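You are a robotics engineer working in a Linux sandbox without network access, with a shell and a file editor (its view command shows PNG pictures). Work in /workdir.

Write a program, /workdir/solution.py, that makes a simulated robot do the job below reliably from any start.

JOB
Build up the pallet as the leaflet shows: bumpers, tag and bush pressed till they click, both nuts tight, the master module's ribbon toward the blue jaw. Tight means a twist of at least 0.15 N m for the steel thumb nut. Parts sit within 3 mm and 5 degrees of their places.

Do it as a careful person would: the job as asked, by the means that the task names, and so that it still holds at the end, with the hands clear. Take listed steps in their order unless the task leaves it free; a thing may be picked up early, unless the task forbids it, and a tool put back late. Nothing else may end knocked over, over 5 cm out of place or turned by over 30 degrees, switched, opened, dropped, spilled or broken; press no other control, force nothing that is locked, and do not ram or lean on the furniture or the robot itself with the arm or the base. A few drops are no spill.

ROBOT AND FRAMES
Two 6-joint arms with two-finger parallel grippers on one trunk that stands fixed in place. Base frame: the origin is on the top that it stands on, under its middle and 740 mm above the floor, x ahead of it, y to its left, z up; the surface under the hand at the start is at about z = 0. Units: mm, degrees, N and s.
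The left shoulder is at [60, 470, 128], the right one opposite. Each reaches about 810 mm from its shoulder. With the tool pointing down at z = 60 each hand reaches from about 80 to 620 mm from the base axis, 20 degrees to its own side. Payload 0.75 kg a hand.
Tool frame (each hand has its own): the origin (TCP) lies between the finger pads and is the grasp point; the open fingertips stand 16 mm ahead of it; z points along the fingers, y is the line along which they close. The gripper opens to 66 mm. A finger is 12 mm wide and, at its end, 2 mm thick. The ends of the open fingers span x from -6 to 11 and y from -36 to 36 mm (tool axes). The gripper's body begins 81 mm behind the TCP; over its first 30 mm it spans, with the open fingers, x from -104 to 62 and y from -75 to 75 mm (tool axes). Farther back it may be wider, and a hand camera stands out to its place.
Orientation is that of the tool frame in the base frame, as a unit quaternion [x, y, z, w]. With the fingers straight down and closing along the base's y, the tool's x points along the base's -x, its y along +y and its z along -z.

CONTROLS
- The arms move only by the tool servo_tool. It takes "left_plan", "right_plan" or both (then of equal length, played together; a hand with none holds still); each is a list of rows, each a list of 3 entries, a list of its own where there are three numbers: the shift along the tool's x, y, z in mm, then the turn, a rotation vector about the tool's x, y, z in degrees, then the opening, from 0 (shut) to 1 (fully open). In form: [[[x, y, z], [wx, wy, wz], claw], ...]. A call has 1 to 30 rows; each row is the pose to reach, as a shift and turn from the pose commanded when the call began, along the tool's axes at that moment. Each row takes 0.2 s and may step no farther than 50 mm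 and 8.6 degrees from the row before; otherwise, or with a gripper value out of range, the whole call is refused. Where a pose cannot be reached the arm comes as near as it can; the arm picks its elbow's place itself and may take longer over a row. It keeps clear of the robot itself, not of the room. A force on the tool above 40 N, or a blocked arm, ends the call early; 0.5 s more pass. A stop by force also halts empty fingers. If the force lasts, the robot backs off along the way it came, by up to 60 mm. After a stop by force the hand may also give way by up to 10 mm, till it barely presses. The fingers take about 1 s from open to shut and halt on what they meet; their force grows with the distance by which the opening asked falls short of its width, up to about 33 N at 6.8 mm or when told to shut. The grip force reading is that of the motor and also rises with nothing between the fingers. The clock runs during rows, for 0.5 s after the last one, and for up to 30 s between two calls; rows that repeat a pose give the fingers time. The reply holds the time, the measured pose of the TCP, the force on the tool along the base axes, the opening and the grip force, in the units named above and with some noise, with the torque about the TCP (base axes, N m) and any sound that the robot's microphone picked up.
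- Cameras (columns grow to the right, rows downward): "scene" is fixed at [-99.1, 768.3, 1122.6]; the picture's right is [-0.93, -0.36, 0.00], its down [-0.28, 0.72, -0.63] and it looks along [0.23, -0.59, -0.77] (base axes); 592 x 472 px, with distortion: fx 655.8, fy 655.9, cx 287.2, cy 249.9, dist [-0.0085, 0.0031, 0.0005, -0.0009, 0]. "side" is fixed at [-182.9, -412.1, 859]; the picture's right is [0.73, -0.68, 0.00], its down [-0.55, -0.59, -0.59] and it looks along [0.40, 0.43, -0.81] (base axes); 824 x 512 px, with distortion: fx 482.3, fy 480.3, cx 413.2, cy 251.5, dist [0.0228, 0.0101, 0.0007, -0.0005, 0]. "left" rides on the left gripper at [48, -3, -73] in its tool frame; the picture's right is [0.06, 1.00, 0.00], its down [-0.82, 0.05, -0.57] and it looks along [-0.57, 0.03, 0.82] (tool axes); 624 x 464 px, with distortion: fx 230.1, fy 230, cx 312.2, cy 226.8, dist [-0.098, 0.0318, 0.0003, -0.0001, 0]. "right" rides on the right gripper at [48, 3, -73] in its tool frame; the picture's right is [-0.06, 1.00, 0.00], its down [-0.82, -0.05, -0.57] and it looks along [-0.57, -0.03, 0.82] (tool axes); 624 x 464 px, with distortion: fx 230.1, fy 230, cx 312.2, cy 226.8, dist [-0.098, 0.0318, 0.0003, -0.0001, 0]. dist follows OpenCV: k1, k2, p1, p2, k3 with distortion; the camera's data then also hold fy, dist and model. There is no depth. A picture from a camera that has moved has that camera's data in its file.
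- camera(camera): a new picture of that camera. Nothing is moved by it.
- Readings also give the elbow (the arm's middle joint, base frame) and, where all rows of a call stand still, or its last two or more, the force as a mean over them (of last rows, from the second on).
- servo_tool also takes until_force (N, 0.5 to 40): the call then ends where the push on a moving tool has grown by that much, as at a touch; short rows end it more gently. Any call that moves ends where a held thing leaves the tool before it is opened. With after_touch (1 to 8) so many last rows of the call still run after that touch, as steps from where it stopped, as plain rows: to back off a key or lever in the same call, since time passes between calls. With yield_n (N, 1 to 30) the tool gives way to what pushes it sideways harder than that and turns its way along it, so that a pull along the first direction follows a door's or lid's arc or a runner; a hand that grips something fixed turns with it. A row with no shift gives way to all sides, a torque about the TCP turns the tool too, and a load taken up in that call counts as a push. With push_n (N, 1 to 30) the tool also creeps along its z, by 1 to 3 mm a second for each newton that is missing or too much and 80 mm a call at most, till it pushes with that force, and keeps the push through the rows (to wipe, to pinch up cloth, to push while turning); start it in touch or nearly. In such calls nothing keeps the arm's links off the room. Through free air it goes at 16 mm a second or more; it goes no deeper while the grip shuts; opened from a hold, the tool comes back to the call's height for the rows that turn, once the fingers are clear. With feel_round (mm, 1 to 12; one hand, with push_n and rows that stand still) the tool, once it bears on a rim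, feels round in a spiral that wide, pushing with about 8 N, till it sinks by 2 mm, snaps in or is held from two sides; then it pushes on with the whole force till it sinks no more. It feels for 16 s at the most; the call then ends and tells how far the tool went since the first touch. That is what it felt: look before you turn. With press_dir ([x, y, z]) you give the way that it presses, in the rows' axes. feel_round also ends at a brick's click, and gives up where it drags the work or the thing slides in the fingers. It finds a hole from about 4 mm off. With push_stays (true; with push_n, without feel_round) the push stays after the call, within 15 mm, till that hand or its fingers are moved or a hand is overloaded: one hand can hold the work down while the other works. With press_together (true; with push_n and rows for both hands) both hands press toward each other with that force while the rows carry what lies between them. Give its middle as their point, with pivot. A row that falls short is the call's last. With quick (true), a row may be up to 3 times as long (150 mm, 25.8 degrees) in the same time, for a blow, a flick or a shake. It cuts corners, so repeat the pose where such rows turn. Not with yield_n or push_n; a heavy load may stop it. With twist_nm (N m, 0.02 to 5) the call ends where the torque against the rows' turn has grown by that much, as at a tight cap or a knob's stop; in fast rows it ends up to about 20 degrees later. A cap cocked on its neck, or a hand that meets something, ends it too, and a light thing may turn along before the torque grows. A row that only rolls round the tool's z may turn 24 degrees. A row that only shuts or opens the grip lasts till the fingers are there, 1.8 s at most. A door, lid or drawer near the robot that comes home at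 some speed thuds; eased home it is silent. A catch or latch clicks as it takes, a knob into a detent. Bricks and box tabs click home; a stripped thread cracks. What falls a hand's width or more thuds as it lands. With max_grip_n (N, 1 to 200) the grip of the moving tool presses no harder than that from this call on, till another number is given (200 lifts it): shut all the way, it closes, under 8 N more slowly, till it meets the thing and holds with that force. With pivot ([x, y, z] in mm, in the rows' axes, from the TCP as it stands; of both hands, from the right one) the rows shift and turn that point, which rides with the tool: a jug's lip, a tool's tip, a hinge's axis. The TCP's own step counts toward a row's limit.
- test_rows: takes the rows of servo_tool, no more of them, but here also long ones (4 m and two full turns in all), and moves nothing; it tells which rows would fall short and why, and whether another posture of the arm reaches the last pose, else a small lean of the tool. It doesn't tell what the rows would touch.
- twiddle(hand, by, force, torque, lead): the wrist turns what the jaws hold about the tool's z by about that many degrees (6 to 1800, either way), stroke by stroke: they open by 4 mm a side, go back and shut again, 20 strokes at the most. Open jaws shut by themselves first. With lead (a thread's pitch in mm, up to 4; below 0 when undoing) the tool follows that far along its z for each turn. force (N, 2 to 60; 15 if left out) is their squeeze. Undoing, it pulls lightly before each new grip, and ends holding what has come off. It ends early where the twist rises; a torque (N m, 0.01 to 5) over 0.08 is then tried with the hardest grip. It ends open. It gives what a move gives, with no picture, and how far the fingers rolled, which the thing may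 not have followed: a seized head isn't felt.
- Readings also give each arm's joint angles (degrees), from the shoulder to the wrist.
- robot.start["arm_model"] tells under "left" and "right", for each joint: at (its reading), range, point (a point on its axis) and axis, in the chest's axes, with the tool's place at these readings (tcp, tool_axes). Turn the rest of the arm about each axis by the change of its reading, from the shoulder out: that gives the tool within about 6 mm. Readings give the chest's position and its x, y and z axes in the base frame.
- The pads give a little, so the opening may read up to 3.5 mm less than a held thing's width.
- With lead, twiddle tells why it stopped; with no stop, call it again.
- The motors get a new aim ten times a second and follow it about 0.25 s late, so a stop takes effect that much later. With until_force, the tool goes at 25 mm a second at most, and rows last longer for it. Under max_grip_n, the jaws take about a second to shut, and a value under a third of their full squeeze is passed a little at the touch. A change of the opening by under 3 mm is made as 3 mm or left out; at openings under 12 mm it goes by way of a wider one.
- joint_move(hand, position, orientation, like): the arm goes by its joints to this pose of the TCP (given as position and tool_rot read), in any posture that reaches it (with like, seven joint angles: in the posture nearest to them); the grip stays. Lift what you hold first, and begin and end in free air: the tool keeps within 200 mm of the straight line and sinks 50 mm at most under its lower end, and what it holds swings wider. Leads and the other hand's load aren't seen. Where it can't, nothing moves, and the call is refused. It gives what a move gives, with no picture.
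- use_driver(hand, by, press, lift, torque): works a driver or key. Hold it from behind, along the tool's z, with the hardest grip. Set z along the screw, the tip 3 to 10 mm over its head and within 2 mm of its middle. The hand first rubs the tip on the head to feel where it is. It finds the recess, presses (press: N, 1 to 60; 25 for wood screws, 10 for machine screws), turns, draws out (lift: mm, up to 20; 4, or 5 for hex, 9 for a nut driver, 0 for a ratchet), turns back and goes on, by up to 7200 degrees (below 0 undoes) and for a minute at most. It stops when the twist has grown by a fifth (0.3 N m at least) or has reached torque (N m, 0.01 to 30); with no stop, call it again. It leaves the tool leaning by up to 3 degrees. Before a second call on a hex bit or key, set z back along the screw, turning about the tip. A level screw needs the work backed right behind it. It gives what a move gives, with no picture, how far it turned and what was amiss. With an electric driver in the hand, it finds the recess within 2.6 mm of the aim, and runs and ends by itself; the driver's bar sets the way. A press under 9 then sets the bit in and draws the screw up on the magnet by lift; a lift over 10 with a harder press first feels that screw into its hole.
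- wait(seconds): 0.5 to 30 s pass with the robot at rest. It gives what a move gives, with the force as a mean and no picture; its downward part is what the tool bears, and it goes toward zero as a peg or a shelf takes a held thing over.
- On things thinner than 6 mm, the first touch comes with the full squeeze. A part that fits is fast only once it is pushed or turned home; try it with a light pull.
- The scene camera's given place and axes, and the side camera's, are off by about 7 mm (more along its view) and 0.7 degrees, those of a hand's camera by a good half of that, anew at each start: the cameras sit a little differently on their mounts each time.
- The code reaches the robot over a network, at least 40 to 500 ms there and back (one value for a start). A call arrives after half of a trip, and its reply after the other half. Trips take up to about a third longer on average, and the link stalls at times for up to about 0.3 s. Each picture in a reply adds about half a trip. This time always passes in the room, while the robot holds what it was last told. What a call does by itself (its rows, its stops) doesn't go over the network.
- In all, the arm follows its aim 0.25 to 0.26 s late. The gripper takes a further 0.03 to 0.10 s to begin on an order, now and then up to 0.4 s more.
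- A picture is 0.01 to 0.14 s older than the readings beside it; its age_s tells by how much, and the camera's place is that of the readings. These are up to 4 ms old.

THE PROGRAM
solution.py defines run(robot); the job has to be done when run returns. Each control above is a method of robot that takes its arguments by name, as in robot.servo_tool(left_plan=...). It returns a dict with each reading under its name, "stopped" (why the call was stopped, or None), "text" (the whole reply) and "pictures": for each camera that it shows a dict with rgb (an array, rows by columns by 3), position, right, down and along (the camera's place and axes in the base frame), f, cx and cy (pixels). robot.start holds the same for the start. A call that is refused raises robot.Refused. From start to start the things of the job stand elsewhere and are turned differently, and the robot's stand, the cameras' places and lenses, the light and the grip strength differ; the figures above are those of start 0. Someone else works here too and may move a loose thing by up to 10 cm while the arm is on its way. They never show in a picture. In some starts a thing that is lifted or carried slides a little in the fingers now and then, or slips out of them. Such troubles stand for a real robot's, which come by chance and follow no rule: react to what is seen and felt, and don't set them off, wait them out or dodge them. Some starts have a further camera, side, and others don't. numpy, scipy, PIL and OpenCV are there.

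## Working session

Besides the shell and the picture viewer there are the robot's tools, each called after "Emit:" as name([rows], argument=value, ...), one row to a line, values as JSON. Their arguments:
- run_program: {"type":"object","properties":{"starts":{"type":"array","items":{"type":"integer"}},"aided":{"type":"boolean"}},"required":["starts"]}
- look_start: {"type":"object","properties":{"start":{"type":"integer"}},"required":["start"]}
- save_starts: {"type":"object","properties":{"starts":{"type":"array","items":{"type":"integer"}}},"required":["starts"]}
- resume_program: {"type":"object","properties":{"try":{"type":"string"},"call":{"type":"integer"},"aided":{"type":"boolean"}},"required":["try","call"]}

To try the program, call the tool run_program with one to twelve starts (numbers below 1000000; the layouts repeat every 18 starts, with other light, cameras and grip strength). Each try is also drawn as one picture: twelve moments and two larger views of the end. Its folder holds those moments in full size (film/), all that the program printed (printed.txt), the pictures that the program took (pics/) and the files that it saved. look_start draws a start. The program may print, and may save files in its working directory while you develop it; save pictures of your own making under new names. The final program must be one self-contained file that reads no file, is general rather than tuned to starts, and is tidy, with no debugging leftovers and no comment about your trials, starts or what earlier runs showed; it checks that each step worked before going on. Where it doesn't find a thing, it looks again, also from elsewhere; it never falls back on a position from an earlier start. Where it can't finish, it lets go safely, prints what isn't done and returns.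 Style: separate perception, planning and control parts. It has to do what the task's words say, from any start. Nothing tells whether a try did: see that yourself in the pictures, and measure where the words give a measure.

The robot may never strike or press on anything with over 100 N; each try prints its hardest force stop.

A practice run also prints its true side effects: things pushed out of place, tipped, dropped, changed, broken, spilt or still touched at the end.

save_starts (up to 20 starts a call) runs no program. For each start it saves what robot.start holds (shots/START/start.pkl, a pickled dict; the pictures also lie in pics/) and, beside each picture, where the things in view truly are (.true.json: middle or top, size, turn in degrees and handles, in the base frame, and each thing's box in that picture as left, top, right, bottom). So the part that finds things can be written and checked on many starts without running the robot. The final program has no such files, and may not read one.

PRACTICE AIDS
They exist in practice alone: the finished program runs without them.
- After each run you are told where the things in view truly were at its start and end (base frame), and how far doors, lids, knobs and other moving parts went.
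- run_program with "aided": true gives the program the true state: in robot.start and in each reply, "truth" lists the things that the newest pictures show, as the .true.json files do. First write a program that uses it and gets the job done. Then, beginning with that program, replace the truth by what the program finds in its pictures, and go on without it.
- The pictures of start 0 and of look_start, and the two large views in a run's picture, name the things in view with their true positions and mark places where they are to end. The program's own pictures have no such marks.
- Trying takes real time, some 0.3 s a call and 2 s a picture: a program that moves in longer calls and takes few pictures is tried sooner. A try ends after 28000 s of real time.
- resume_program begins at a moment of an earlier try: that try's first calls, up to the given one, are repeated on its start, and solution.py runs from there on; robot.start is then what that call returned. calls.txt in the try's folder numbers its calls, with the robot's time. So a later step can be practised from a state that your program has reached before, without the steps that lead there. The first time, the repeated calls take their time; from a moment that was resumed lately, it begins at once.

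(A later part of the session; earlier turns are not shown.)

Emit:
run_program(starts=[200,201,202,203,204,205,206,207,208,209,210,211])

```text
start 200: the program ran to its end; ended at 1161 s after 785 calls; force stops 0; side effects: none; picture: runs/043_start200/film.png
truly, at the start (base frame, mm): switch target middle [249.0, -205.0, 10.0], turned 6.0 degrees; spacer pillar middle [165.0, 294.0, 14.0], turned -68.0 degrees; spacer pillar middle [267.0, -369.0, 14.0], turned -84.0 degrees; nest plate middle [250.0, 253.0, 13.0], turned -68.0 degrees; nest insert middle [317.0, -213.0, 11.0], turned -84.0 degrees; jaw block middle [325.0, -282.0, 15.0], turned -84.0 degrees; master module middle [333.0, -349.0, 18.0], turned 96.0 degrees; lens sleeve middle [214.0, 174.0, 16.0], turned -68.0 degrees; corner bumper middle [105.0, 270.0, 11.0], turned -68.0 degrees; corner bumper middle [203.0, -377.0, 11.0], turned -84.0 degrees; corner bumper middle [127.0, 216.0, 11.0], turned -68.0 degrees; corner bumper middle [196.0, -319.0, 11.0], turned -84.0 degrees; steel thumb nut middle [188.0, 239.0, 12.0], turned -68.0 degrees; steel thumb nut middle [261.0, -310.0, 12.0], turned -84.0 degrees; data tag middle [150.0, 159.0, 11.0], turned -68.0 degrees; sleeve bush middle [189.0, -257.0, 11.0], turned -84.0 degrees
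truly, at the end (base frame, mm): switch target middle [162.0, -81.0, 20.0], turned 88.0 degrees; spacer pillar middle [219.0, -115.0, 24.0], turned 106.0 degrees; spacer pillar middle [222.0, 1.0, 24.0], turned -84.0 degrees; nest plate middle [221.0, -56.0, 42.0], turned -92.0 degrees; nest insert middle [222.0, -44.0, 49.0], turned -92.0 degrees; jaw block middle [221.0, -76.0, 52.0], turned -91.0 degrees; master module middle [221.0, -44.0, 66.0], turned -91.0 degrees; lens sleeve middle [279.0, -58.0, 29.0], turned -74.0 degrees; corner bumper middle [285.0, -124.0, 21.0], turned 95.0 degrees; corner bumper middle [289.0, 8.0, 21.0], turned -85.0 degrees; corner bumper middle [157.0, 11.0, 21.0], turned -86.0 degrees; corner bumper middle [153.0, -121.0, 21.0], turned -55.0 degrees; steel thumb nut middle [220.0, -115.0, 49.0], turned 18.0 degrees; steel thumb nut middle [223.0, 1.0, 49.0], turned -106.0 degrees; data tag middle [164.0, -29.0, 21.0], turned -69.0 degrees; sleeve bush middle [279.0, -58.0, 21.0], turned -85.0 degrees
The pallet is built up.

start 201: the program ran to its end; ended at 1274 s after 807 calls; force stops 0; side effects: none; picture: runs/043_start201/film.png
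truly, at the start (base frame, mm): switch target middle [239.0, -94.0, 10.0], turned 7.0 degrees; spacer pillar middle [331.0, 481.0, 14.0], turned -102.0 degrees; spacer pillar middle [257.0, -258.0, 14.0], turned -83.0 degrees; nest plate middle [379.0, 400.0, 13.0], turned -102.0 degrees; nest insert middle [307.0, -101.0, 11.0], turned -83.0 degrees; jaw block middle [315.0, -171.0, 15.0], turned -83.0 degrees; master module middle [323.0, -238.0, 18.0], turned 97.0 degrees; lens sleeve middle [305.0, 354.0, 16.0], turned -102.0 degrees; corner bumper middle [268.0, 494.0, 11.0], turned -102.0 degrees; corner bumper middle [193.0, -266.0, 11.0], turned -83.0 degrees; corner bumper middle [256.0, 437.0, 11.0], turned -102.0 degrees; corner bumper middle [186.0, -208.0, 11.0], turned -83.0 degrees; steel thumb nut middle [319.0, 422.0, 12.0], turned -102.0 degrees; steel thumb nut middle [251.0, -199.0, 12.0], turned -83.0 degrees; data tag middle [244.0, 377.0, 11.0], turned -102.0 degrees; sleeve bush middle [179.0, -146.0, 11.0], turned -83.0 degrees
truly, at the end (base frame, mm): switch target middle [213.0, 79.0, 20.0], turned 90.0 degrees; spacer pillar middle [271.0, 164.0, 24.0], turned -103.0 degrees; spacer pillar middle [271.0, 47.0, 24.0], turned -85.0 degrees; nest plate middle [271.0, 105.0, 42.0], turned -90.0 degrees; nest insert middle [271.0, 117.0, 49.0], turned -91.0 degrees; jaw block middle [271.0, 85.0, 52.0], turned -90.0 degrees; master module middle [271.0, 116.0, 66.0], turned -91.0 degrees; lens sleeve middle [329.0, 105.0, 29.0], turned -103.0 degrees; corner bumper middle [205.0, 171.0, 21.0], turned -103.0 degrees; corner bumper middle [337.0, 39.0, 21.0], turned -84.0 degrees; corner bumper middle [205.0, 39.0, 21.0], turned -102.0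 degrees; corner bumper middle [337.0, 171.0, 21.0], turned 6.0 degrees; steel thumb nut middle [271.0, 163.0, 49.0], turned -129.0 degrees; steel thumb nut middle [271.0, 47.0, 49.0], turned -111.0 degrees; data tag middle [213.0, 131.0, 21.0], turned -72.0 degrees; sleeve bush middle [329.0, 105.0, 21.0], turned -69.0 degrees
Trying again: the nest insert isn't where it was seen
The pallet is built up.

start 202: the program ran to its end; ended at 1243 s after 757 calls; force stops 0; side effects: none; picture: runs/043_start202/film.png
truly, at the start (base frame, mm): switch target middle [256.0, -320.0, 10.0], turned 8.0 degrees; spacer pillar middle [211.0, 241.0, 14.0], turned -102.0 degrees; spacer pillar middle [280.0, -483.0, 14.0], turned -82.0 degrees; nest plate middle [258.0, 159.0, 13.0], turned -102.0 degrees; nest insert middle [324.0, -325.0, 11.0], turned -82.0 degrees; jaw block middle [334.0, -394.0, 15.0], turned -82.0 degrees; master module middle [344.0, -460.0, 18.0], turned 98.0 degrees; lens sleeve middle [184.0, 114.0, 16.0], turned -102.0 degrees; corner bumper middle [148.0, 255.0, 11.0], turned -102.0 degrees; corner bumper middle [215.0, -492.0, 11.0], turned -82.0 degrees; corner bumper middle [135.0, 198.0, 11.0], turned -102.0 degrees; corner bumper middle [207.0, -435.0, 11.0], turned -82.0 degrees; steel thumb nut middle [198.0, 183.0, 12.0], turned -102.0 degrees; steel thumb nut middle [271.0, -424.0, 12.0], turned -82.0 degrees; data tag middle [122.0, 138.0, 11.0], turned -102.0 degrees; sleeve bush middle [198.0, -374.0, 11.0], turned -82.0 degrees
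truly, at the end (base frame, mm): switch target middle [213.0, -128.0, 20.0], turned 89.0 degrees; spacer pillar middle [272.0, -44.0, 24.0], turned -102.0 degrees; spacer pillar middle [271.0, -160.0, 24.0], turned -80.0 degrees; nest plate middle [271.0, -102.0, 42.0], turned -90.0 degrees; nest insert middle [271.0, -90.0, 49.0], turned -90.0 degrees; jaw block middle [271.0, -122.0, 52.0], turned -90.0 degrees; master module middle [271.0, -90.0, 66.0], turned -90.0 degrees; lens sleeve middle [330.0, -103.0, 29.0], turned -117.0 degrees; corner bumper middle [206.0, -36.0, 21.0], turned -122.0 degrees; corner bumper middle [338.0, -37.0, 21.0], turned -34.0 degrees; corner bumper middle [205.0, -168.0, 21.0], turned -176.0 degrees; corner bumper middle [337.0, -169.0, 21.0], turned -157.0 degrees; steel thumb nut middle [272.0, -44.0, 49.0], turned -125.0 degrees; steel thumb nut middle [271.0, -160.0, 49.0], turned -102.0 degrees; data tag middle [214.0, -76.0, 21.0], turned -102.0 degrees; sleeve bush middle [330.0, -103.0, 21.0], turned -96.0 degrees
Trying again: the corner bumper isn't where it was seen
The pallet is built up.

start 203: the program ran to its end; ended at 1107 s after 676 calls; force stops 0; side effects: none; picture: runs/043_start203/film.png
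truly, at the start (base frame, mm): switch target middle [260.0, -208.0, 10.0], turned 23.0 degrees; spacer pillar middle [267.0, 385.0, 14.0], turned -92.0 degrees; spacer pillar middle [324.0, -360.0, 14.0], turned -67.0 degrees; nest plate middle [327.0, 312.0, 13.0], turned -92.0 degrees; nest insert middle [328.0, -196.0, 11.0], turned -67.0 degrees; jaw block middle [355.0, -261.0, 15.0], turned -67.0 degrees; master module middle [381.0, -322.0, 18.0], turned 113.0 degrees; lens sleeve middle [262.0, 255.0, 16.0], turned -92.0 degrees; corner bumper middle [202.0, 387.0, 11.0], turned -92.0 degrees; corner bumper middle [264.0, -386.0, 11.0], turned -67.0 degrees; corner bumper middle [200.0, 329.0, 11.0], turned -92.0 degrees; corner bumper middle [242.0, -332.0, 11.0], turned -67.0 degrees; steel thumb nut middle [265.0, 325.0, 12.0], turned -92.0 degrees; steel thumb nut middle [301.0, -305.0, 12.0], turned -67.0 degrees; data tag middle [197.0, 267.0, 11.0], turned -92.0 degrees; sleeve bush middle [218.0, -275.0, 11.0], turned -67.0 degrees
truly, at the end (base frame, mm): switch target middle [213.0, -25.0, 20.0], turned 89.0 degrees; spacer pillar middle [273.0, 57.0, 24.0], turned -94.0 degrees; spacer pillar middle [270.0, -58.0, 24.0], turned -69.0 degrees; nest plate middle [272.0, 0.0, 42.0], turned -91.0 degrees; nest insert middle [272.0, 12.0, 49.0], turned -91.0 degrees; jaw block middle [271.0, -19.0, 52.0], turned -91.0 degrees; master module middle [273.0, 12.0, 66.0], turned -91.0 degrees; lens sleeve middle [329.0, -2.0, 29.0], turned -93.0 degrees; corner bumper middle [338.0, 65.0, 21.0], turned -33.0 degrees; corner bumper middle [204.0, -65.0, 21.0], turned -97.0 degrees; corner bumper middle [206.0, 67.0, 21.0], turned 177.0 degrees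; corner bumper middle [336.0, -67.0, 21.0], turned -69.0 degrees; steel thumb nut middle [272.0, 58.0, 49.0], turned -120.0 degrees; steel thumb nut middle [270.0, -58.0, 49.0], turned -93.0 degrees; data tag middle [214.0, 27.0, 21.0], turned -108.0 degrees; sleeve bush middle [329.0, -1.0, 21.0], turned -66.0 degrees
The pallet is built up.

start 204: the program ran to its end; ended at 1180 s after 789 calls; force stops 0; side effects: none; picture: runs/043_start204/film.png
truly, at the start (base frame, mm): switch target middle [244.0, -126.0, 10.0], turned 25.0 degrees; spacer pillar middle [267.0, 459.0, 14.0], turned -90.0 degrees; spacer pillar middle [313.0, -276.0, 14.0], turned -65.0 degrees; nest plate middle [331.0, 390.0, 13.0], turned -90.0 degrees; nest insert middle [311.0, -112.0, 11.0], turned -65.0 degrees; jaw block middle [340.0, -176.0, 15.0], turned -65.0 degrees; master module middle [368.0, -237.0, 18.0], turned 115.0 degrees; lens sleeve middle [268.0, 329.0, 16.0], turned -90.0 degrees; corner bumper middle [202.0, 459.0, 11.0], turned -90.0 degrees; corner bumper middle [254.0, -303.0, 11.0], turned -65.0 degrees; corner bumper middle [203.0, 401.0, 11.0], turned -90.0 degrees; corner bumper middle [230.0, -251.0, 11.0], turned -65.0 degrees; steel thumb nut middle [268.0, 399.0, 12.0], turned -90.0 degrees; steel thumb nut middle [288.0, -222.0, 12.0], turned -65.0 degrees; data tag middle [203.0, 339.0, 11.0], turned -90.0 degrees; sleeve bush middle [204.0, -194.0, 11.0], turned -65.0 degrees
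truly, at the end (base frame, mm): switch target middle [215.0, 80.0, 20.0], turned 91.0 degrees; spacer pillar middle [272.0, 165.0, 24.0], turned -89.0 degrees; spacer pillar middle [273.0, 49.0, 24.0], turned -60.0 degrees; nest plate middle [273.0, 106.0, 42.0], turned -89.0 degrees; nest insert middle [273.0, 118.0, 49.0], turned -89.0 degrees; jaw block middle [274.0, 87.0, 52.0], turned -89.0 degrees; master module middle [273.0, 117.0, 66.0], turned -89.0 degrees; lens sleeve middle [331.0, 107.0, 29.0], turned -89.0 degrees; corner bumper middle [338.0, 174.0, 21.0], turned -29.0 degrees; corner bumper middle [208.0, 40.0, 21.0], turned -94.0 degrees; corner bumper middle [340.0, 42.0, 21.0], turned -89.0 degrees; corner bumper middle [206.0, 172.0, 21.0], turned -39.0 degrees; steel thumb nut middle [272.0, 165.0, 49.0], turned -112.0 degrees; steel thumb nut middle [273.0, 49.0, 49.0], turned -90.0 degrees; data tag middle [214.0, 132.0, 21.0], turned -150.0 degrees; sleeve bush middle [331.0, 107.0, 21.0], turned -47.0 degrees
Trying again: the nest insert isn't where it was seen
The pallet is built up.

start 205: the program ran to its end; ended at 1127 s after 728 calls; force stops 0; side effects: none; picture: runs/043_start205/film.png
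truly, at the start (base frame, mm): switch target middle [243.0, -143.0, 10.0], turned -3.0 degrees; spacer pillar middle [311.0, 384.0, 14.0], turned -90.0 degrees; spacer pillar middle [235.0, -308.0, 14.0], turned -93.0 degrees; nest plate middle [374.0, 314.0, 13.0], turned -90.0 degrees; nest insert middle [309.0, -161.0, 11.0], turned -93.0 degrees; jaw block middle [306.0, -231.0, 15.0], turned -93.0 degrees; master module middle [303.0, -298.0, 18.0], turned 87.0 degrees; lens sleeve middle [311.0, 254.0, 16.0], turned -90.0 degrees; corner bumper middle [246.0, 384.0, 11.0], turned -90.0 degrees; corner bumper middle [170.0, -304.0, 11.0], turned -93.0 degrees; corner bumper middle [246.0, 326.0, 11.0], turned -90.0 degrees; corner bumper middle [173.0, -246.0, 11.0], turned -93.0 degrees; steel thumb nut middle [311.0, 324.0, 12.0], turned -90.0 degrees; steel thumb nut middle [238.0, -248.0, 12.0], turned -93.0 degrees; data tag middle [246.0, 264.0, 11.0], turned -90.0 degrees; sleeve bush middle [176.0, -184.0, 11.0], turned -93.0 degrees
truly, at the end (base frame, mm): switch target middle [209.0, 31.0, 20.0], turned -92.0 degrees; spacer pillar middle [269.0, 113.0, 24.0], turned -91.0 degrees; spacer pillar middle [266.0, -2.0, 24.0], turned -92.0 degrees; nest plate middle [267.0, 56.0, 42.0], turned -91.0 degrees; nest insert middle [268.0, 68.0, 49.0], turned -91.0 degrees; jaw block middle [267.0, 37.0, 52.0], turned -91.0 degrees; master module middle [268.0, 68.0, 66.0], turned -91.0 degrees; lens sleeve middle [326.0, 54.0, 29.0], turned -91.0 degrees; corner bumper middle [335.0, 120.0, 21.0], turned -91.0 degrees; corner bumper middle [332.0, -12.0, 21.0], turned -123.0 degrees; corner bumper middle [203.0, 123.0, 21.0], turned -121.0 degrees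; corner bumper middle [200.0, -9.0, 21.0], turned -79.0 degrees; steel thumb nut middle [269.0, 113.0, 49.0], turned -113.0 degrees; steel thumb nut middle [267.0, -3.0, 49.0], turned -115.0 degrees; data tag middle [210.0, 83.0, 21.0], turned -107.0 degrees; sleeve bush middle [326.0, 54.0, 21.0], turned -76.0 degrees
The pallet is built up.

start 206: the program ran to its end; ended at 1457 s after 827 calls; force stops 0; side effects: none; picture: runs/043_start206/film.png
truly, at the start (base frame, mm): switch target middle [195.0, -124.0, 10.0], turned 23.0 degrees; spacer pillar middle [268.0, 474.0, 14.0], turned -91.0 degrees; spacer pillar middle [260.0, -275.0, 14.0], turned -67.0 degrees; nest plate middle [330.0, 403.0, 13.0], turned -91.0 degrees; nest insert middle [262.0, -111.0, 11.0], turned -67.0 degrees; jaw block middle [290.0, -175.0, 15.0], turned -67.0 degrees; master module middle [316.0, -237.0, 18.0], turned 113.0 degrees; lens sleeve middle [266.0, 344.0, 16.0], turned -91.0 degrees; corner bumper middle [203.0, 475.0, 11.0], turned -91.0 degrees; corner bumper middle [200.0, -301.0, 11.0], turned -67.0 degrees; corner bumper middle [202.0, 417.0, 11.0], turned -91.0 degrees; corner bumper middle [177.0, -248.0, 11.0], turned -67.0 degrees; steel thumb nut middle [267.0, 414.0, 12.0], turned -91.0 degrees; steel thumb nut middle [236.0, -220.0, 12.0], turned -67.0 degrees; data tag middle [201.0, 355.0, 11.0], turned -91.0 degrees; sleeve bush middle [153.0, -191.0, 11.0], turned -67.0 degrees
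truly, at the end (base frame, mm): switch target middle [213.0, 81.0, 20.0], turned 88.0 degrees; spacer pillar middle [270.0, 47.0, 24.0], turned -68.0 degrees; nest plate middle [272.0, 104.0, 42.0], turned -92.0 degrees; nest insert middle [273.0, 116.0, 49.0], turned -92.0 degrees; jaw block middle [272.0, 85.0, 52.0], turned -92.0 degrees; master module middle [273.0, 116.0, 66.0], turned -92.0 degrees; lens sleeve middle [330.0, 103.0, 29.0], turned -93.0 degrees; corner bumper middle [340.0, 169.0, 21.0], turned -33.0 degrees; corner bumper middle [204.0, 41.0, 21.0], turned -38.0 degrees; corner bumper middle [336.0, 37.0, 21.0], turned -124.0 degrees; corner bumper middle [208.0, 173.0, 21.0], turned 36.0 degrees; steel thumb nut middle [273.0, 163.0, 49.0], turned -117.0 degrees; steel thumb nut middle [270.0, 47.0, 49.0], turned -92.0 degrees; data tag middle [214.0, 132.0, 21.0], turned 147.0 degrees; sleeve bush middle [330.0, 103.0, 21.0], turned -50.0 degrees; white kit tray middle [272.0, 389.0, 4.0], turned -91.0 degrees
Trying again: the corner bumper isn't where it was seen
The pallet is built up.

start 207: the program ran to its end; ended at 1014 s after 667 calls; force stops 0; side effects: none; picture: runs/043_start207/film.png
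truly, at the start (base frame, mm): switch target middle [279.0, -217.0, 10.0], turned 2.0 degrees; spacer pillar middle [298.0, 333.0, 14.0], turned -110.0 degrees; spacer pillar middle [285.0, -382.0, 14.0], turned -88.0 degrees; nest plate middle [333.0, 246.0, 13.0], turned -110.0 degrees; nest insert middle [347.0, -229.0, 11.0], turned -88.0 degrees; jaw block middle [349.0, -299.0, 15.0], turned -88.0 degrees; master module middle [351.0, -366.0, 18.0], turned 92.0 degrees; lens sleeve middle [253.0, 211.0, 16.0], turned -110.0 degrees; corner bumper middle [236.0, 355.0, 11.0], turned -110.0 degrees; corner bumper middle [220.0, -384.0, 11.0], turned -88.0 degrees; corner bumper middle [217.0, 301.0, 11.0], turned -110.0 degrees; corner bumper middle [218.0, -326.0, 11.0], turned -88.0 degrees; steel thumb nut middle [277.0, 277.0, 12.0], turned -110.0 degrees; steel thumb nut middle [283.0, -322.0, 12.0], turned -88.0 degrees; data tag middle [195.0, 243.0, 11.0], turned -110.0 degrees; sleeve bush middle [216.0, -264.0, 11.0], turned -88.0 degrees
truly, at the end (base frame, mm): switch target middle [214.0, -25.0, 20.0], turned 92.0 degrees; spacer pillar middle [269.0, 61.0, 24.0], turned -102.0 degrees; spacer pillar middle [272.0, -55.0, 24.0], turned -86.0 degrees; nest plate middle [271.0, 3.0, 42.0], turned -88.0 degrees; nest insert middle [271.0, 15.0, 49.0], turned -88.0 degrees; jaw block middle [272.0, -16.0, 52.0], turned -88.0 degrees; master module middle [271.0, 15.0, 66.0], turned -88.0 degrees; lens sleeve middle [329.0, 4.0, 29.0], turned -107.0 degrees; corner bumper middle [334.0, 71.0, 21.0], turned -108.0 degrees; corner bumper middle [339.0, -61.0, 21.0], turned -132.0 degrees; corner bumper middle [202.0, 67.0, 21.0], turned -123.0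 degrees; corner bumper middle [207.0, -65.0, 21.0], turned -55.0 degrees; steel thumb nut middle [269.0, 61.0, 49.0], turned -129.0 degrees; steel thumb nut middle [272.0, -55.0, 49.0], turned -111.0 degrees; data tag middle [212.0, 27.0, 21.0], turned -108.0 degrees; sleeve bush middle [328.0, 5.0, 21.0], turned -87.0 degrees
Trying again: the spacer pillar isn't where it was seen
The pallet is built up.

start 208: the program ran to its end; ended at 1114 s after 728 calls; force stops 0; side effects: none; picture: runs/043_start208/film.png
truly, at the start (base frame, mm): switch target middle [271.0, -140.0, 10.0], turned -11.0 degrees; spacer pillar middle [278.0, 423.0, 14.0], turned -97.0 degrees; spacer pillar middle [238.0, -302.0, 14.0], turned -101.0 degrees; nest plate middle [332.0, 346.0, 13.0], turned -97.0 degrees; nest insert middle [333.0, -168.0, 11.0], turned -101.0 degrees; jaw block middle [320.0, -237.0, 15.0], turned -101.0 degrees; master module middle [306.0, -302.0, 18.0], turned 79.0 degrees; lens sleeve middle [262.0, 294.0, 16.0], turned -97.0 degrees; corner bumper middle [214.0, 431.0, 11.0], turned -97.0 degrees; corner bumper middle [174.0, -289.0, 11.0], turned -101.0 degrees; corner bumper middle [206.0, 373.0, 11.0], turned -97.0 degrees; corner bumper middle [186.0, -232.0, 11.0], turned -101.0 degrees; steel thumb nut middle [271.0, 363.0, 12.0], turned -97.0 degrees; steel thumb nut middle [250.0, -243.0, 12.0], turned -101.0 degrees; data tag middle [199.0, 312.0, 11.0], turned -97.0 degrees; sleeve bush middle [198.0, -171.0, 11.0], turned -101.0 degrees
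truly, at the end (base frame, mm): switch target middle [163.0, 33.0, 20.0], turned -90.0 degrees; spacer pillar middle [221.0, 1.0, 24.0], turned -97.0 degrees; spacer pillar middle [221.0, 117.0, 24.0], turned -116.0 degrees; nest plate middle [221.0, 59.0, 42.0], turned -90.0 degrees; nest insert middle [221.0, 71.0, 49.0], turned -89.0 degrees; jaw block middle [222.0, 40.0, 52.0], turned -89.0 degrees; master module middle [221.0, 71.0, 66.0], turned -90.0 degrees; lens sleeve middle [279.0, 58.0, 29.0], turned -97.0 degrees; corner bumper middle [287.0, 125.0, 21.0], turned -53.0 degrees; corner bumper middle [155.0, -8.0, 21.0], turned -132.0 degrees; corner bumper middle [155.0, 124.0, 21.0], turned 38.0 degrees; corner bumper middle [287.0, -7.0, 21.0], turned -102.0 degrees; steel thumb nut middle [221.0, 1.0, 49.0], turned -125.0 degrees; steel thumb nut middle [221.0, 117.0, 49.0], turned -82.0 degrees; data tag middle [163.0, 84.0, 21.0], turned -112.0 degrees; sleeve bush middle [279.0, 59.0, 21.0], turned -44.0 degrees
Trying again: the sleeve bush isn't where it was seen
Trying again: the sleeve bush isn't where it was seen
Trying again: the sleeve bush isn't where it was seen
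The pallet is built up.

start 209: the program ran to its end; ended at 1593 s after 837 calls; force stops 0; side effects: none; picture: runs/043_start209/film.png
truly, at the start (base frame, mm): switch target middle [259.0, -93.0, 10.0], turned 17.0 degrees; spacer pillar middle [328.0, 468.0, 14.0], turned -95.0 degrees; spacer pillar middle [307.0, -251.0, 14.0], turned -73.0 degrees; nest plate middle [385.0, 393.0, 13.0], turned -95.0 degrees; nest insert middle [328.0, -88.0, 11.0], turned -73.0 degrees; jaw block middle [348.0, -155.0, 15.0], turned -73.0 degrees; master module middle [368.0, -219.0, 18.0], turned 107.0 degrees; lens sleeve middle [317.0, 338.0, 16.0], turned -95.0 degrees; corner bumper middle [263.0, 473.0, 11.0], turned -95.0 degrees; corner bumper middle [245.0, -270.0, 11.0], turned -73.0 degrees; corner bumper middle [258.0, 415.0, 11.0], turned -95.0 degrees; corner bumper middle [228.0, -214.0, 11.0], turned -73.0 degrees; steel thumb nut middle [323.0, 408.0, 12.0], turned -95.0 degrees; steel thumb nut middle [290.0, -193.0, 12.0], turned -73.0 degrees; data tag middle [253.0, 354.0, 11.0], turned -95.0 degrees; sleeve bush middle [210.0, -155.0, 11.0], turned -73.0 degrees
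truly, at the end (base frame, mm): switch target middle [215.0, 77.0, 20.0], turned 90.0 degrees; spacer pillar middle [274.0, 159.0, 24.0], turned -96.0 degrees; spacer pillar middle [273.0, 44.0, 24.0], turned -74.0 degrees; nest plate middle [273.0, 101.0, 42.0], turned -91.0 degrees; nest insert middle [274.0, 113.0, 49.0], turned 90.0 degrees; jaw block middle [273.0, 82.0, 52.0], turned -90.0 degrees; master module middle [274.0, 112.0, 66.0], turned -90.0 degrees; lens sleeve middle [332.0, 101.0, 29.0], turned -98.0 degrees; corner bumper middle [208.0, 168.0, 21.0], turned -99.0 degrees; corner bumper middle [339.0, 35.0, 21.0], turned -77.0 degrees; corner bumper middle [207.0, 36.0, 21.0], turned -96.0 degrees; corner bumper middle [340.0, 167.0, 21.0], turned -44.0 degrees; steel thumb nut middle [274.0, 160.0, 49.0], turned -119.0 degrees; steel thumb nut middle [273.0, 44.0, 49.0], turned -120.0 degrees; data tag middle [216.0, 128.0, 21.0], turned -127.0 degrees; sleeve bush middle [331.0, 101.0, 21.0], turned 15.0 degrees
Trying again: the steel thumb nut isn't where it was seen
The pallet is built up.

start 210: the program ran to its end; ended at 248 s after 141 calls; force stops 0; side effects: none; picture: runs/043_start210/film.png
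truly, at the start (base frame, mm): switch target middle [312.0, -215.0, 10.0], turned -28.0 degrees; spacer pillar middle [243.0, 369.0, 14.0], turned -85.0 degrees; spacer pillar middle [235.0, -361.0, 14.0], turned -118.0 degrees; nest plate middle [312.0, 305.0, 13.0], turned -85.0 degrees; nest insert middle [364.0, -259.0, 11.0], turned -118.0 degrees; jaw block middle [332.0, -321.0, 15.0], turned -118.0 degrees; master module middle [301.0, -381.0, 18.0], turned 62.0 degrees; lens sleeve middle [254.0, 240.0, 16.0], turned -85.0 degrees; corner bumper middle [179.0, 364.0, 11.0], turned -85.0 degrees; corner bumper middle [178.0, -331.0, 11.0], turned -118.0 degrees; corner bumper middle [183.0, 306.0, 11.0], turned -85.0 degrees; corner bumper middle [205.0, -280.0, 11.0], turned -118.0 degrees; steel thumb nut middle [248.0, 309.0, 12.0], turned -85.0 degrees; steel thumb nut middle [263.0, -308.0, 12.0], turned -118.0 degrees; data tag middle [189.0, 244.0, 11.0], turned -85.0 degrees; sleeve bush middle [233.0, -225.0, 11.0], turned -118.0 degrees
truly, at the end (base frame, mm): switch target middle [312.0, -215.0, 10.0], turned -28.0 degrees; spacer pillar middle [243.0, 369.0, 14.0], turned -85.0 degrees; spacer pillar middle [235.0, -361.0, 14.0], turned -118.0 degrees; nest plate middle [312.0, 305.0, 13.0], turned -85.0 degrees; nest insert middle [364.0, -259.0, 11.0], turned -118.0 degrees; jaw block middle [332.0, -321.0, 15.0], turned -118.0 degrees; master module middle [301.0, -381.0, 18.0], turned 62.0 degrees; lens sleeve middle [254.0, 240.0, 16.0], turned -85.0 degrees; corner bumper middle [179.0, 364.0, 11.0], turned -85.0 degrees; corner bumper middle [178.0, -331.0, 11.0], turned -118.0 degrees; corner bumper middle [183.0, 306.0, 11.0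], turned -85.0 degrees; corner bumper middle [205.0, -280.0, 11.0], turned -118.0 degrees; steel thumb nut middle [248.0, 309.0, 12.0], turned -85.0 degrees; steel thumb nut middle [263.0, -308.0, 12.0], turned -118.0 degrees; data tag middle [189.0, 244.0, 11.0], turned -85.0 degrees; sleeve bush middle [233.0, -225.0, 11.0], turned -118.0 degrees
Giving up: a corner bumper is missing
Not done: corner bumper at (-66, -66), corner bumper at (-66, 66), corner bumper at (66, -66), corner bumper at (66, 66), switch target at (26, -58), data tag at (-26, -58), sleeve bush at (0, 58), spacer pillar at (-58, 0), spacer pillar at (58, 0), nest plate at (0, 0), steel thumb nut at (-58, 0), steel thumb nut at (58, 0), nest insert at (-11.75, 0), jaw block at (19.25, 0), master module at (-11.75, 0), lens sleeve at (0, 58)

start 211: the program ran to its end; ended at 1043 s after 714 calls; force stops 0; side effects: none; picture: runs/043_start211/film.png
truly, at the start (base frame, mm): switch target middle [154.0, -146.0, 10.0], turned 0.0 degrees; spacer pillar middle [240.0, 345.0, 14.0], turned -77.0 degrees; spacer pillar middle [154.0, -311.0, 14.0], turned -90.0 degrees; nest plate middle [317.0, 291.0, 13.0], turned -77.0 degrees; nest insert middle [221.0, -160.0, 11.0], turned -90.0 degrees; jaw block middle [221.0, -230.0, 15.0], turned -90.0 degrees; master module middle [221.0, -297.0, 18.0], turned 90.0 degrees; lens sleeve middle [269.0, 219.0, 16.0], turned -77.0 degrees; corner bumper middle [177.0, 331.0, 11.0], turned -77.0 degrees; corner bumper middle [89.0, -311.0, 11.0], turned -90.0 degrees; corner bumper middle [189.0, 275.0, 11.0], turned -77.0 degrees; corner bumper middle [89.0, -253.0, 11.0], turned -90.0 degrees; steel thumb nut middle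 [253.0, 287.0, 12.0], turned -77.0 degrees; steel thumb nut middle [154.0, -251.0, 12.0], turned -90.0 degrees; data tag middle [203.0, 214.0, 11.0], turned -77.0 degrees; sleeve bush middle [89.0, -191.0, 11.0], turned -90.0 degrees
truly, at the end (base frame, mm): switch target middle [164.0, -24.0, 20.0], turned -92.0 degrees; spacer pillar middle [224.0, 59.0, 24.0], turned -80.0 degrees; spacer pillar middle [221.0, -57.0, 24.0], turned 178.0 degrees; nest plate middle [223.0, 1.0, 42.0], turned -92.0 degrees; nest insert middle [223.0, 13.0, 49.0], turned -92.0 degrees; jaw block middle [223.0, -18.0, 52.0], turned -91.0 degrees; master module middle [223.0, 13.0, 66.0], turned -92.0 degrees; lens sleeve middle [280.0, -1.0, 29.0], turned -79.0 degrees; corner bumper middle [290.0, 65.0, 21.0], turned -4.0 degrees; corner bumper middle [158.0, 69.0, 21.0], turned -46.0 degrees; corner bumper middle [287.0, -67.0, 21.0], turned 145.0 degrees; corner bumper middle [155.0, -63.0, 21.0], turned -92.0 degrees; steel thumb nut middle [224.0, 59.0, 49.0], turned -105.0 degrees; steel thumb nut middle [221.0, -57.0, 49.0], turned -117.0 degrees; data tag middle [165.0, 29.0, 21.0], turned -101.0 degrees; sleeve bush middle [280.0, -1.0, 21.0], turned -105.0 degrees
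The pallet is built up.
```

```bash
cd /workdir; md5sum solution.py; ls runs | tail -20; ls runs/043_start210 runs/043_start210/pics | head -80; cat runs/043_start210/printed.txt
```

```text
9bd858b89eded153b64932855190ca0c  solution.py
041_start75
041_start76
041_start77
041_start78
041_start79
041_start80
042_start81
042_start82
043_start200
043_start201
043_start202
043_start203
043_start204
043_start205
043_start206
043_start207
043_start208
043_start209
043_start210
043_start211
runs/043_start210:
calls.txt
film
film.png
pics
printed.txt
solution.py

runs/043_start210/pics:
000_left.json
000_left.png
000_right.json
000_right.png
000_scene.json
000_scene.png
000_side.json
000_side.png
004_left.json
004_left.png
006_left.json
006_left.png
009_left.json
009_left.png
013_left.json
013_left.png
017_left.json
017_left.png
020_left.json
020_left.png
023_left.json
023_left.png
026_left.json
026_left.png
029_left.json
029_left.png
033_right.json
033_right.png
036_right.json
036_right.png
038_right.json
038_right.png
042_right.json
042_right.png
044_right.json
044_right.png
047_right.json
047_right.png
050_right.json
050_right.png
053_right.json
053_right.png
056_right.json
056_right.png
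058_right.json
058_right.png
061_right.json
061_right.png
065_left.json
065_left.png
067_left.json
067_left.png
069_left.json
069_left.png
072_left.json
072_left.png
074_left.json
074_left.png
076_left.json
076_left.png
079_left.json
079_left.png
081_left.json
081_left.png
083_left.json
083_left.png
086_left.json
086_left.png
088_left.json
088_left.png
090_left.json
Giving up: a corner bumper is missing
Not done: corner bumper at (-66, -66), corner bumper at (-66, 66), corner bumper at (66, -66), corner bumper at (66, 66), switch target at (26, -58), data tag at (-26, -58), sleeve bush at (0, 58), spacer pillar at (-58, 0), spacer pillar at (58, 0), nest plate at (0, 0), steel thumb nut at (-58, 0), steel thumb nut at (58, 0), nest insert at (-11.75, 0), jaw block at (19.25, 0), master module at (-11.75, 0), lens sleeve at (0, 58)
```

```bash
cd /workdir; cat src/25_parts.py; wc -l src/*
```

```text
def insert_shape():
    shape = Shape().block(0, 0, 0, 9.8, 44, 32, "foot").rectangle(0, 0, 13.5, 44, 32)
    for i in (1, -1):
        shape.block(20 * i, 0, 0, 13.3, 4, 32, "").block(0, 14 * i, 0, 13.3, 44, 4, "")
        shape.circle(10 * i, 0, 9.8, 2.5)
        for j in (1, -1):
            shape.line((22 * i, 16 * j, 0), (22 * i, 16 * j, 13.5))
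    return shape


def plate_shape():
    shape = Shape().block(0, 0, 0, 8, 142, 54).circle(-62, -19, 8, 4.4)
    for x, y in ((-21.75, 0), (-1.75, 0), (19.25, 9), (19.25, -9)):
        shape.drum(x, y, 8, 17, 2, "")
    return shape.circle(58, 0, 8, 3.5).circle(-58, 0, 8, 3.5)


def nut_shape():
    shape = Shape().drum(0, 0, 5, 15, 12.55, "side foot").drum(0, 0, 0, 5, 6.9, "side foot")
    return shape.circle(0, 0, 15, 12.2).circle(0, 0, 15, 3.1).circle(0, 0, 0, 3.2)


def module_shape():
    shape = Shape(7.0).block(0, 0, 0, 1.8, 33.6, 21.6, "foot")
    shape.block(0, 0, 1.8, 11.4, 31.7, 20.2, "top foot").block(12, 2.7, 11, 24, 5, 5, "")
    shape.drum(3.8, 0, 11.4, 14.9, 7.9, "top").drum(3.8, 0, 14.9, 26.3, 4.8, "top")
    return shape.rectangle(-10.5, 4.4, 11.4, 10.3, 7.2).rectangle(-10.3, -5, 11.4, 9.6, 7.8)


class Paint:
    """Spots on a part and the ranges of their warmth (red against blue), greenness and
    brightness."""

    def __init__(self, x, y, z, radius, warmth, green, bright=(0, 255)):
        self.spots = ring(x, y, z, radius)
        self.ranges = np.array([warmth, green, bright], float)

    def suits(self, colours):
        red, green, blue = np.moveaxis(colours, -1, 0)
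        total = red + green + blue + 1e-3
        measures = np.stack([(red - blue) / total, (green - (red + blue) / 2) / total, total / 3],
                            axis=-1)
        return ((measures >= self.ranges[:, 0]) & (measures <= self.ranges[:, 1])).all(-1)


GREY = (-0.07, 0.09), (-0.04, 0.04)
BLUE = (-0.5, -0.17), (-0.12, 0.02)
ORANGE = (0.18, 0.6), (-0.12, 0.085)


class Kind:
    """A kind of part. `face` is the height of the face it is known by from above, `period`
    the turn after which it looks the same (0: it is round), `width` what lies between the
    fingers, which close along its y, and `hold` the fingertips' height above its foot.
    A sighting counts if the share `least` of its edges is borne out. When it topples, it
    comes to rest at one of the tilts `falls`, and is then taken at the height `waist`."""

    def __init__(self, name, shape, paints, least, size, face, period, width, hold,
                 falls=(), waist=None):
        self.name, self.shape, self.paints, self.least = name, shape, paints, least
        self.length, self.breadth, self.height = size
        self.face, self.period, self.width, self.hold = face, period, width, hold
        self.radius = np.hypot(*size[:2]) / 2 if period else size[0] / 2
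        self.falls, self.waist = falls, waist or self.height / 2

    def lying(self, x, y, floor, bearing, tilt):
        """The pose of such a part on the floor, with its middle over a place and its axis
        tilted toward a bearing."""
        sine, cosine = np.sin(tilt * RAD), np.cos(tilt * RAD)
        half = self.height / 2
        lift = max([radius * sine - (z - half) * cosine for _, _, *ends, radius in self.shape.drums
                    for z in ends] + [half * cosine])
        return (flat_pose(x, y, floor + lift, bearing) @ pose(rotation=turn((0, tilt, 0)))
                @ pose((0, 0, -half)))


BUMPER = Kind("corner bumper",
              Shape().drum(0, 0, 0, 12.9, 12.0).drum(0, 0, 12.9, 14, 11.1, ""),
              [Paint(0, 0, 14, 6, (0.1, 0.5), (0.055, 0.2))], 0.55, (24, 24, 14), 13, 0, 24, 3.5)
TARGET = Kind("switch target",
              Shape(6.0).block(0, 0, 0, 11.9, 30, 14)
              .circle(9, 0, 11.9, 2.5).circle(-9, 0, 11.9, 2.5),
              [Paint(0, 0, 12, 4, *GREY, (50, 255))], 0.6, (30, 14, 12), 12, 180, 14, 3)
TAG = Kind("data tag",
           Shape().drum(0, 0, 0, 12, 11.9).circle(0, 0, 13, 8.1).circle(0, 0, 13, 6.3),
           [Paint(0, 0, 13, 10, *BLUE)], 0.55, (24, 24, 13), 13, 0, 24, 5.5)
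BUSH = Kind("sleeve bush", Shape().drum(0, 0, 1.2, 14, 10.93),
            [Paint(0, 0, 14, 10, (0.04, 0.4), (0.01, 0.12))], 0.55, (22, 22, 14), 14, 0, 22, 5.5)
PILLAR = Kind("spacer pillar", Shape().drum(0, 0, 0, 20, 8.9).circle(0, 0, 20, 3.3),
              [Paint(0, 0, 20, 6, (-0.03, 0.18), (-0.02, 0.06), (90, 255))],
              0.52, (18, 18, 20), 20, 0, 18, 5)
PLATE = Kind("nest plate", plate_shape(),
             [Paint(0, 0, 8, 24, *GREY, (75, 255)),
              Paint(-62, -19, 8, 1.5, (0.12, 0.6), (-0.15, 0.085))],
             0.42, (142, 54, 17), 8, 360, 54, 2)
NUT = Kind("steel thumb nut", nut_shape(), [Paint(0, 0, 15, 8, *GREY, (60, 255))],
           0.42, (26, 26, 15), 15, 0, 26, 5, (40, 90, 180), 10)
JAW = Kind("jaw block",
           Shape().block(0, 0, 0, 20.8, 14.9, 29.8)
           .circle(0, 9, 20.8, 2.5).circle(0, -9, 20.8, 2.5),
           [Paint(0, 0, 21, 4, *BLUE)], 0.55, (15, 30, 21), 21, 180, 30, 6)
INSERT = Kind("nest insert", insert_shape(), [Paint(0, 0, 9.8, 5, *ORANGE)],
              0.55, (44, 32, 14), 12, 180, 32, 3)
MODULE = Kind("master module", module_shape(),
              [Paint(12.5, -6.5, 11.4, 1.8, (0.08, 0.6), (-0.25, 0.01)),
               Paint(-10.5, 4.4, 11.4, 2.7, (-0.07, 0.16), (-0.07, 0.04), (80, 255)),
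               Paint(-10.3, -5, 11.4, 3, (-0.1, 0.15), (0.01, 0.4), (0, 150))],
              0.45, (34, 22, 27), 11.4, 360, 22, 5.5)
SLEEVE = Kind("lens sleeve", Shape(4.0).drum(0, 0, 0.4, 23, 7.38).circle(0, 0, 23, 5.32),
              [Paint(0, 0, 23, 6.2, (-0.12, 0.12), (-0.06, 0.06), (0, 100))],
              0.6, (15, 15, 23), 23, 0, 15, 13)
KINDS = (BUMPER, TARGET, TAG, BUSH, PILLAR, PLATE, NUT, JAW, INSERT, MODULE, SLEEVE)


ASKEW = 6.0         # a part that is tilted by more than this isn't taken for upright


class Part:
    """A part with its pose in the base frame, the covariance of that pose, and how well
    the last picture of it bore the pose out."""

    def __init__(self, kind, placed, spread, support):
        self.kind, self.pose, self.spread, self.support = kind, placed, spread, support

    @property
    def position(self):
        """Where its foot is, or would be if it stood upright round the same middle."""
        half = (0, 0, self.kind.height / 2)
        return carry(self.pose, half) - half

    @property
    def askew(self):
        return tilt_of(self.pose) > ASKEW

    @property
    def toppled(self):
        return tilt_of(self.pose) > 30 and bool(self.kind.falls)

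    @property
    def top(self):
        half = np.array([self.kind.length, self.kind.breadth, self.kind.height]) / 2
        return self.position[2] + half[2] + np.abs(self.pose[2, :3]) @ half

    @property
    def merit(self):
        """Decides between sightings in one place; a large part explains more."""
        return self.support * self.kind.radius ** 0.3


class Held:
    """A part between the fingers: its pose in the tool's axes, as meant and as it is, how well
    a picture bore that out, and where the part was taken from."""

    def __init__(self, kind, meant, tool, origin):
        self.kind, self.meant, self.origin = kind, meant, origin
        self.pose, self.support = inverse(tool) @ origin, None
        self.pose = self.squared()

    def squared(self):
        """The pose, with the part flat against the fingers and midway between them."""
        return nudged(self.meant, twist_between(self.meant, self.pose) * (1, 0, 1, 0, 1, 0))


class Step:
    """A part's seat in the pallet's axes, the height at which the part first meets what
    guides it there, how it is finished, and the earlier step whose part carries the seat."""

    def __init__(self, kind, seat, entry, finish=None, host=None):
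        self.kind, self.seat, self.entry = kind, pose(seat), entry
        self.finish, self.host = finish, host

    def __str__(self):
        return "{} at ({:g}, {:g})".format(self.kind.name, *self.seat[:2, 3])


def leaflet():
    """The leaflet's stages in their order. Within a stage the order is free."""
    bush = Step(BUSH, (0, 58, DECK), 17.9, "click")
    plate = Step(PLATE, (0, 0, 34), 49.3)
    insert = Step(INSERT, (-11.75, 0, 42), 51, host=plate)
    return [[Step(BUMPER, (x, y, DECK), 23, "click") for x in (-66, 66) for y in (-66, 66)],
            [Step(TARGET, (26, -58, DECK), 23)],
            [Step(TAG, (-26, -58, DECK), 17.9, "click")],
            [bush],
            [Step(PILLAR, (x, 0, DECK), 49.3) for x in (-58, 58)],
            [plate],
            [Step(NUT, (x, 0, 42), 49.3, "screw") for x in (-58, 58)],
            [insert],
            [Step(JAW, (19.25, 0, 42), 51, host=plate)],
            [Step(MODULE, (-11.75, 0, 51.8), 55.5, host=insert)],
            [Step(SLEEVE, (0, 58, 17), 28, host=bush)]]
   299 src/10_geometry.py
    50 src/20_models.py
   193 src/25_parts.py
   181 src/30_edges.py
   105 src/40_calibration.py
   309 src/45_views.py
   275 src/47_workplace.py
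   281 src/50_planning.py
   192 src/60_arm.py
   306 src/70_hand.py
   287 src/80_builder.py
  2478 total
```

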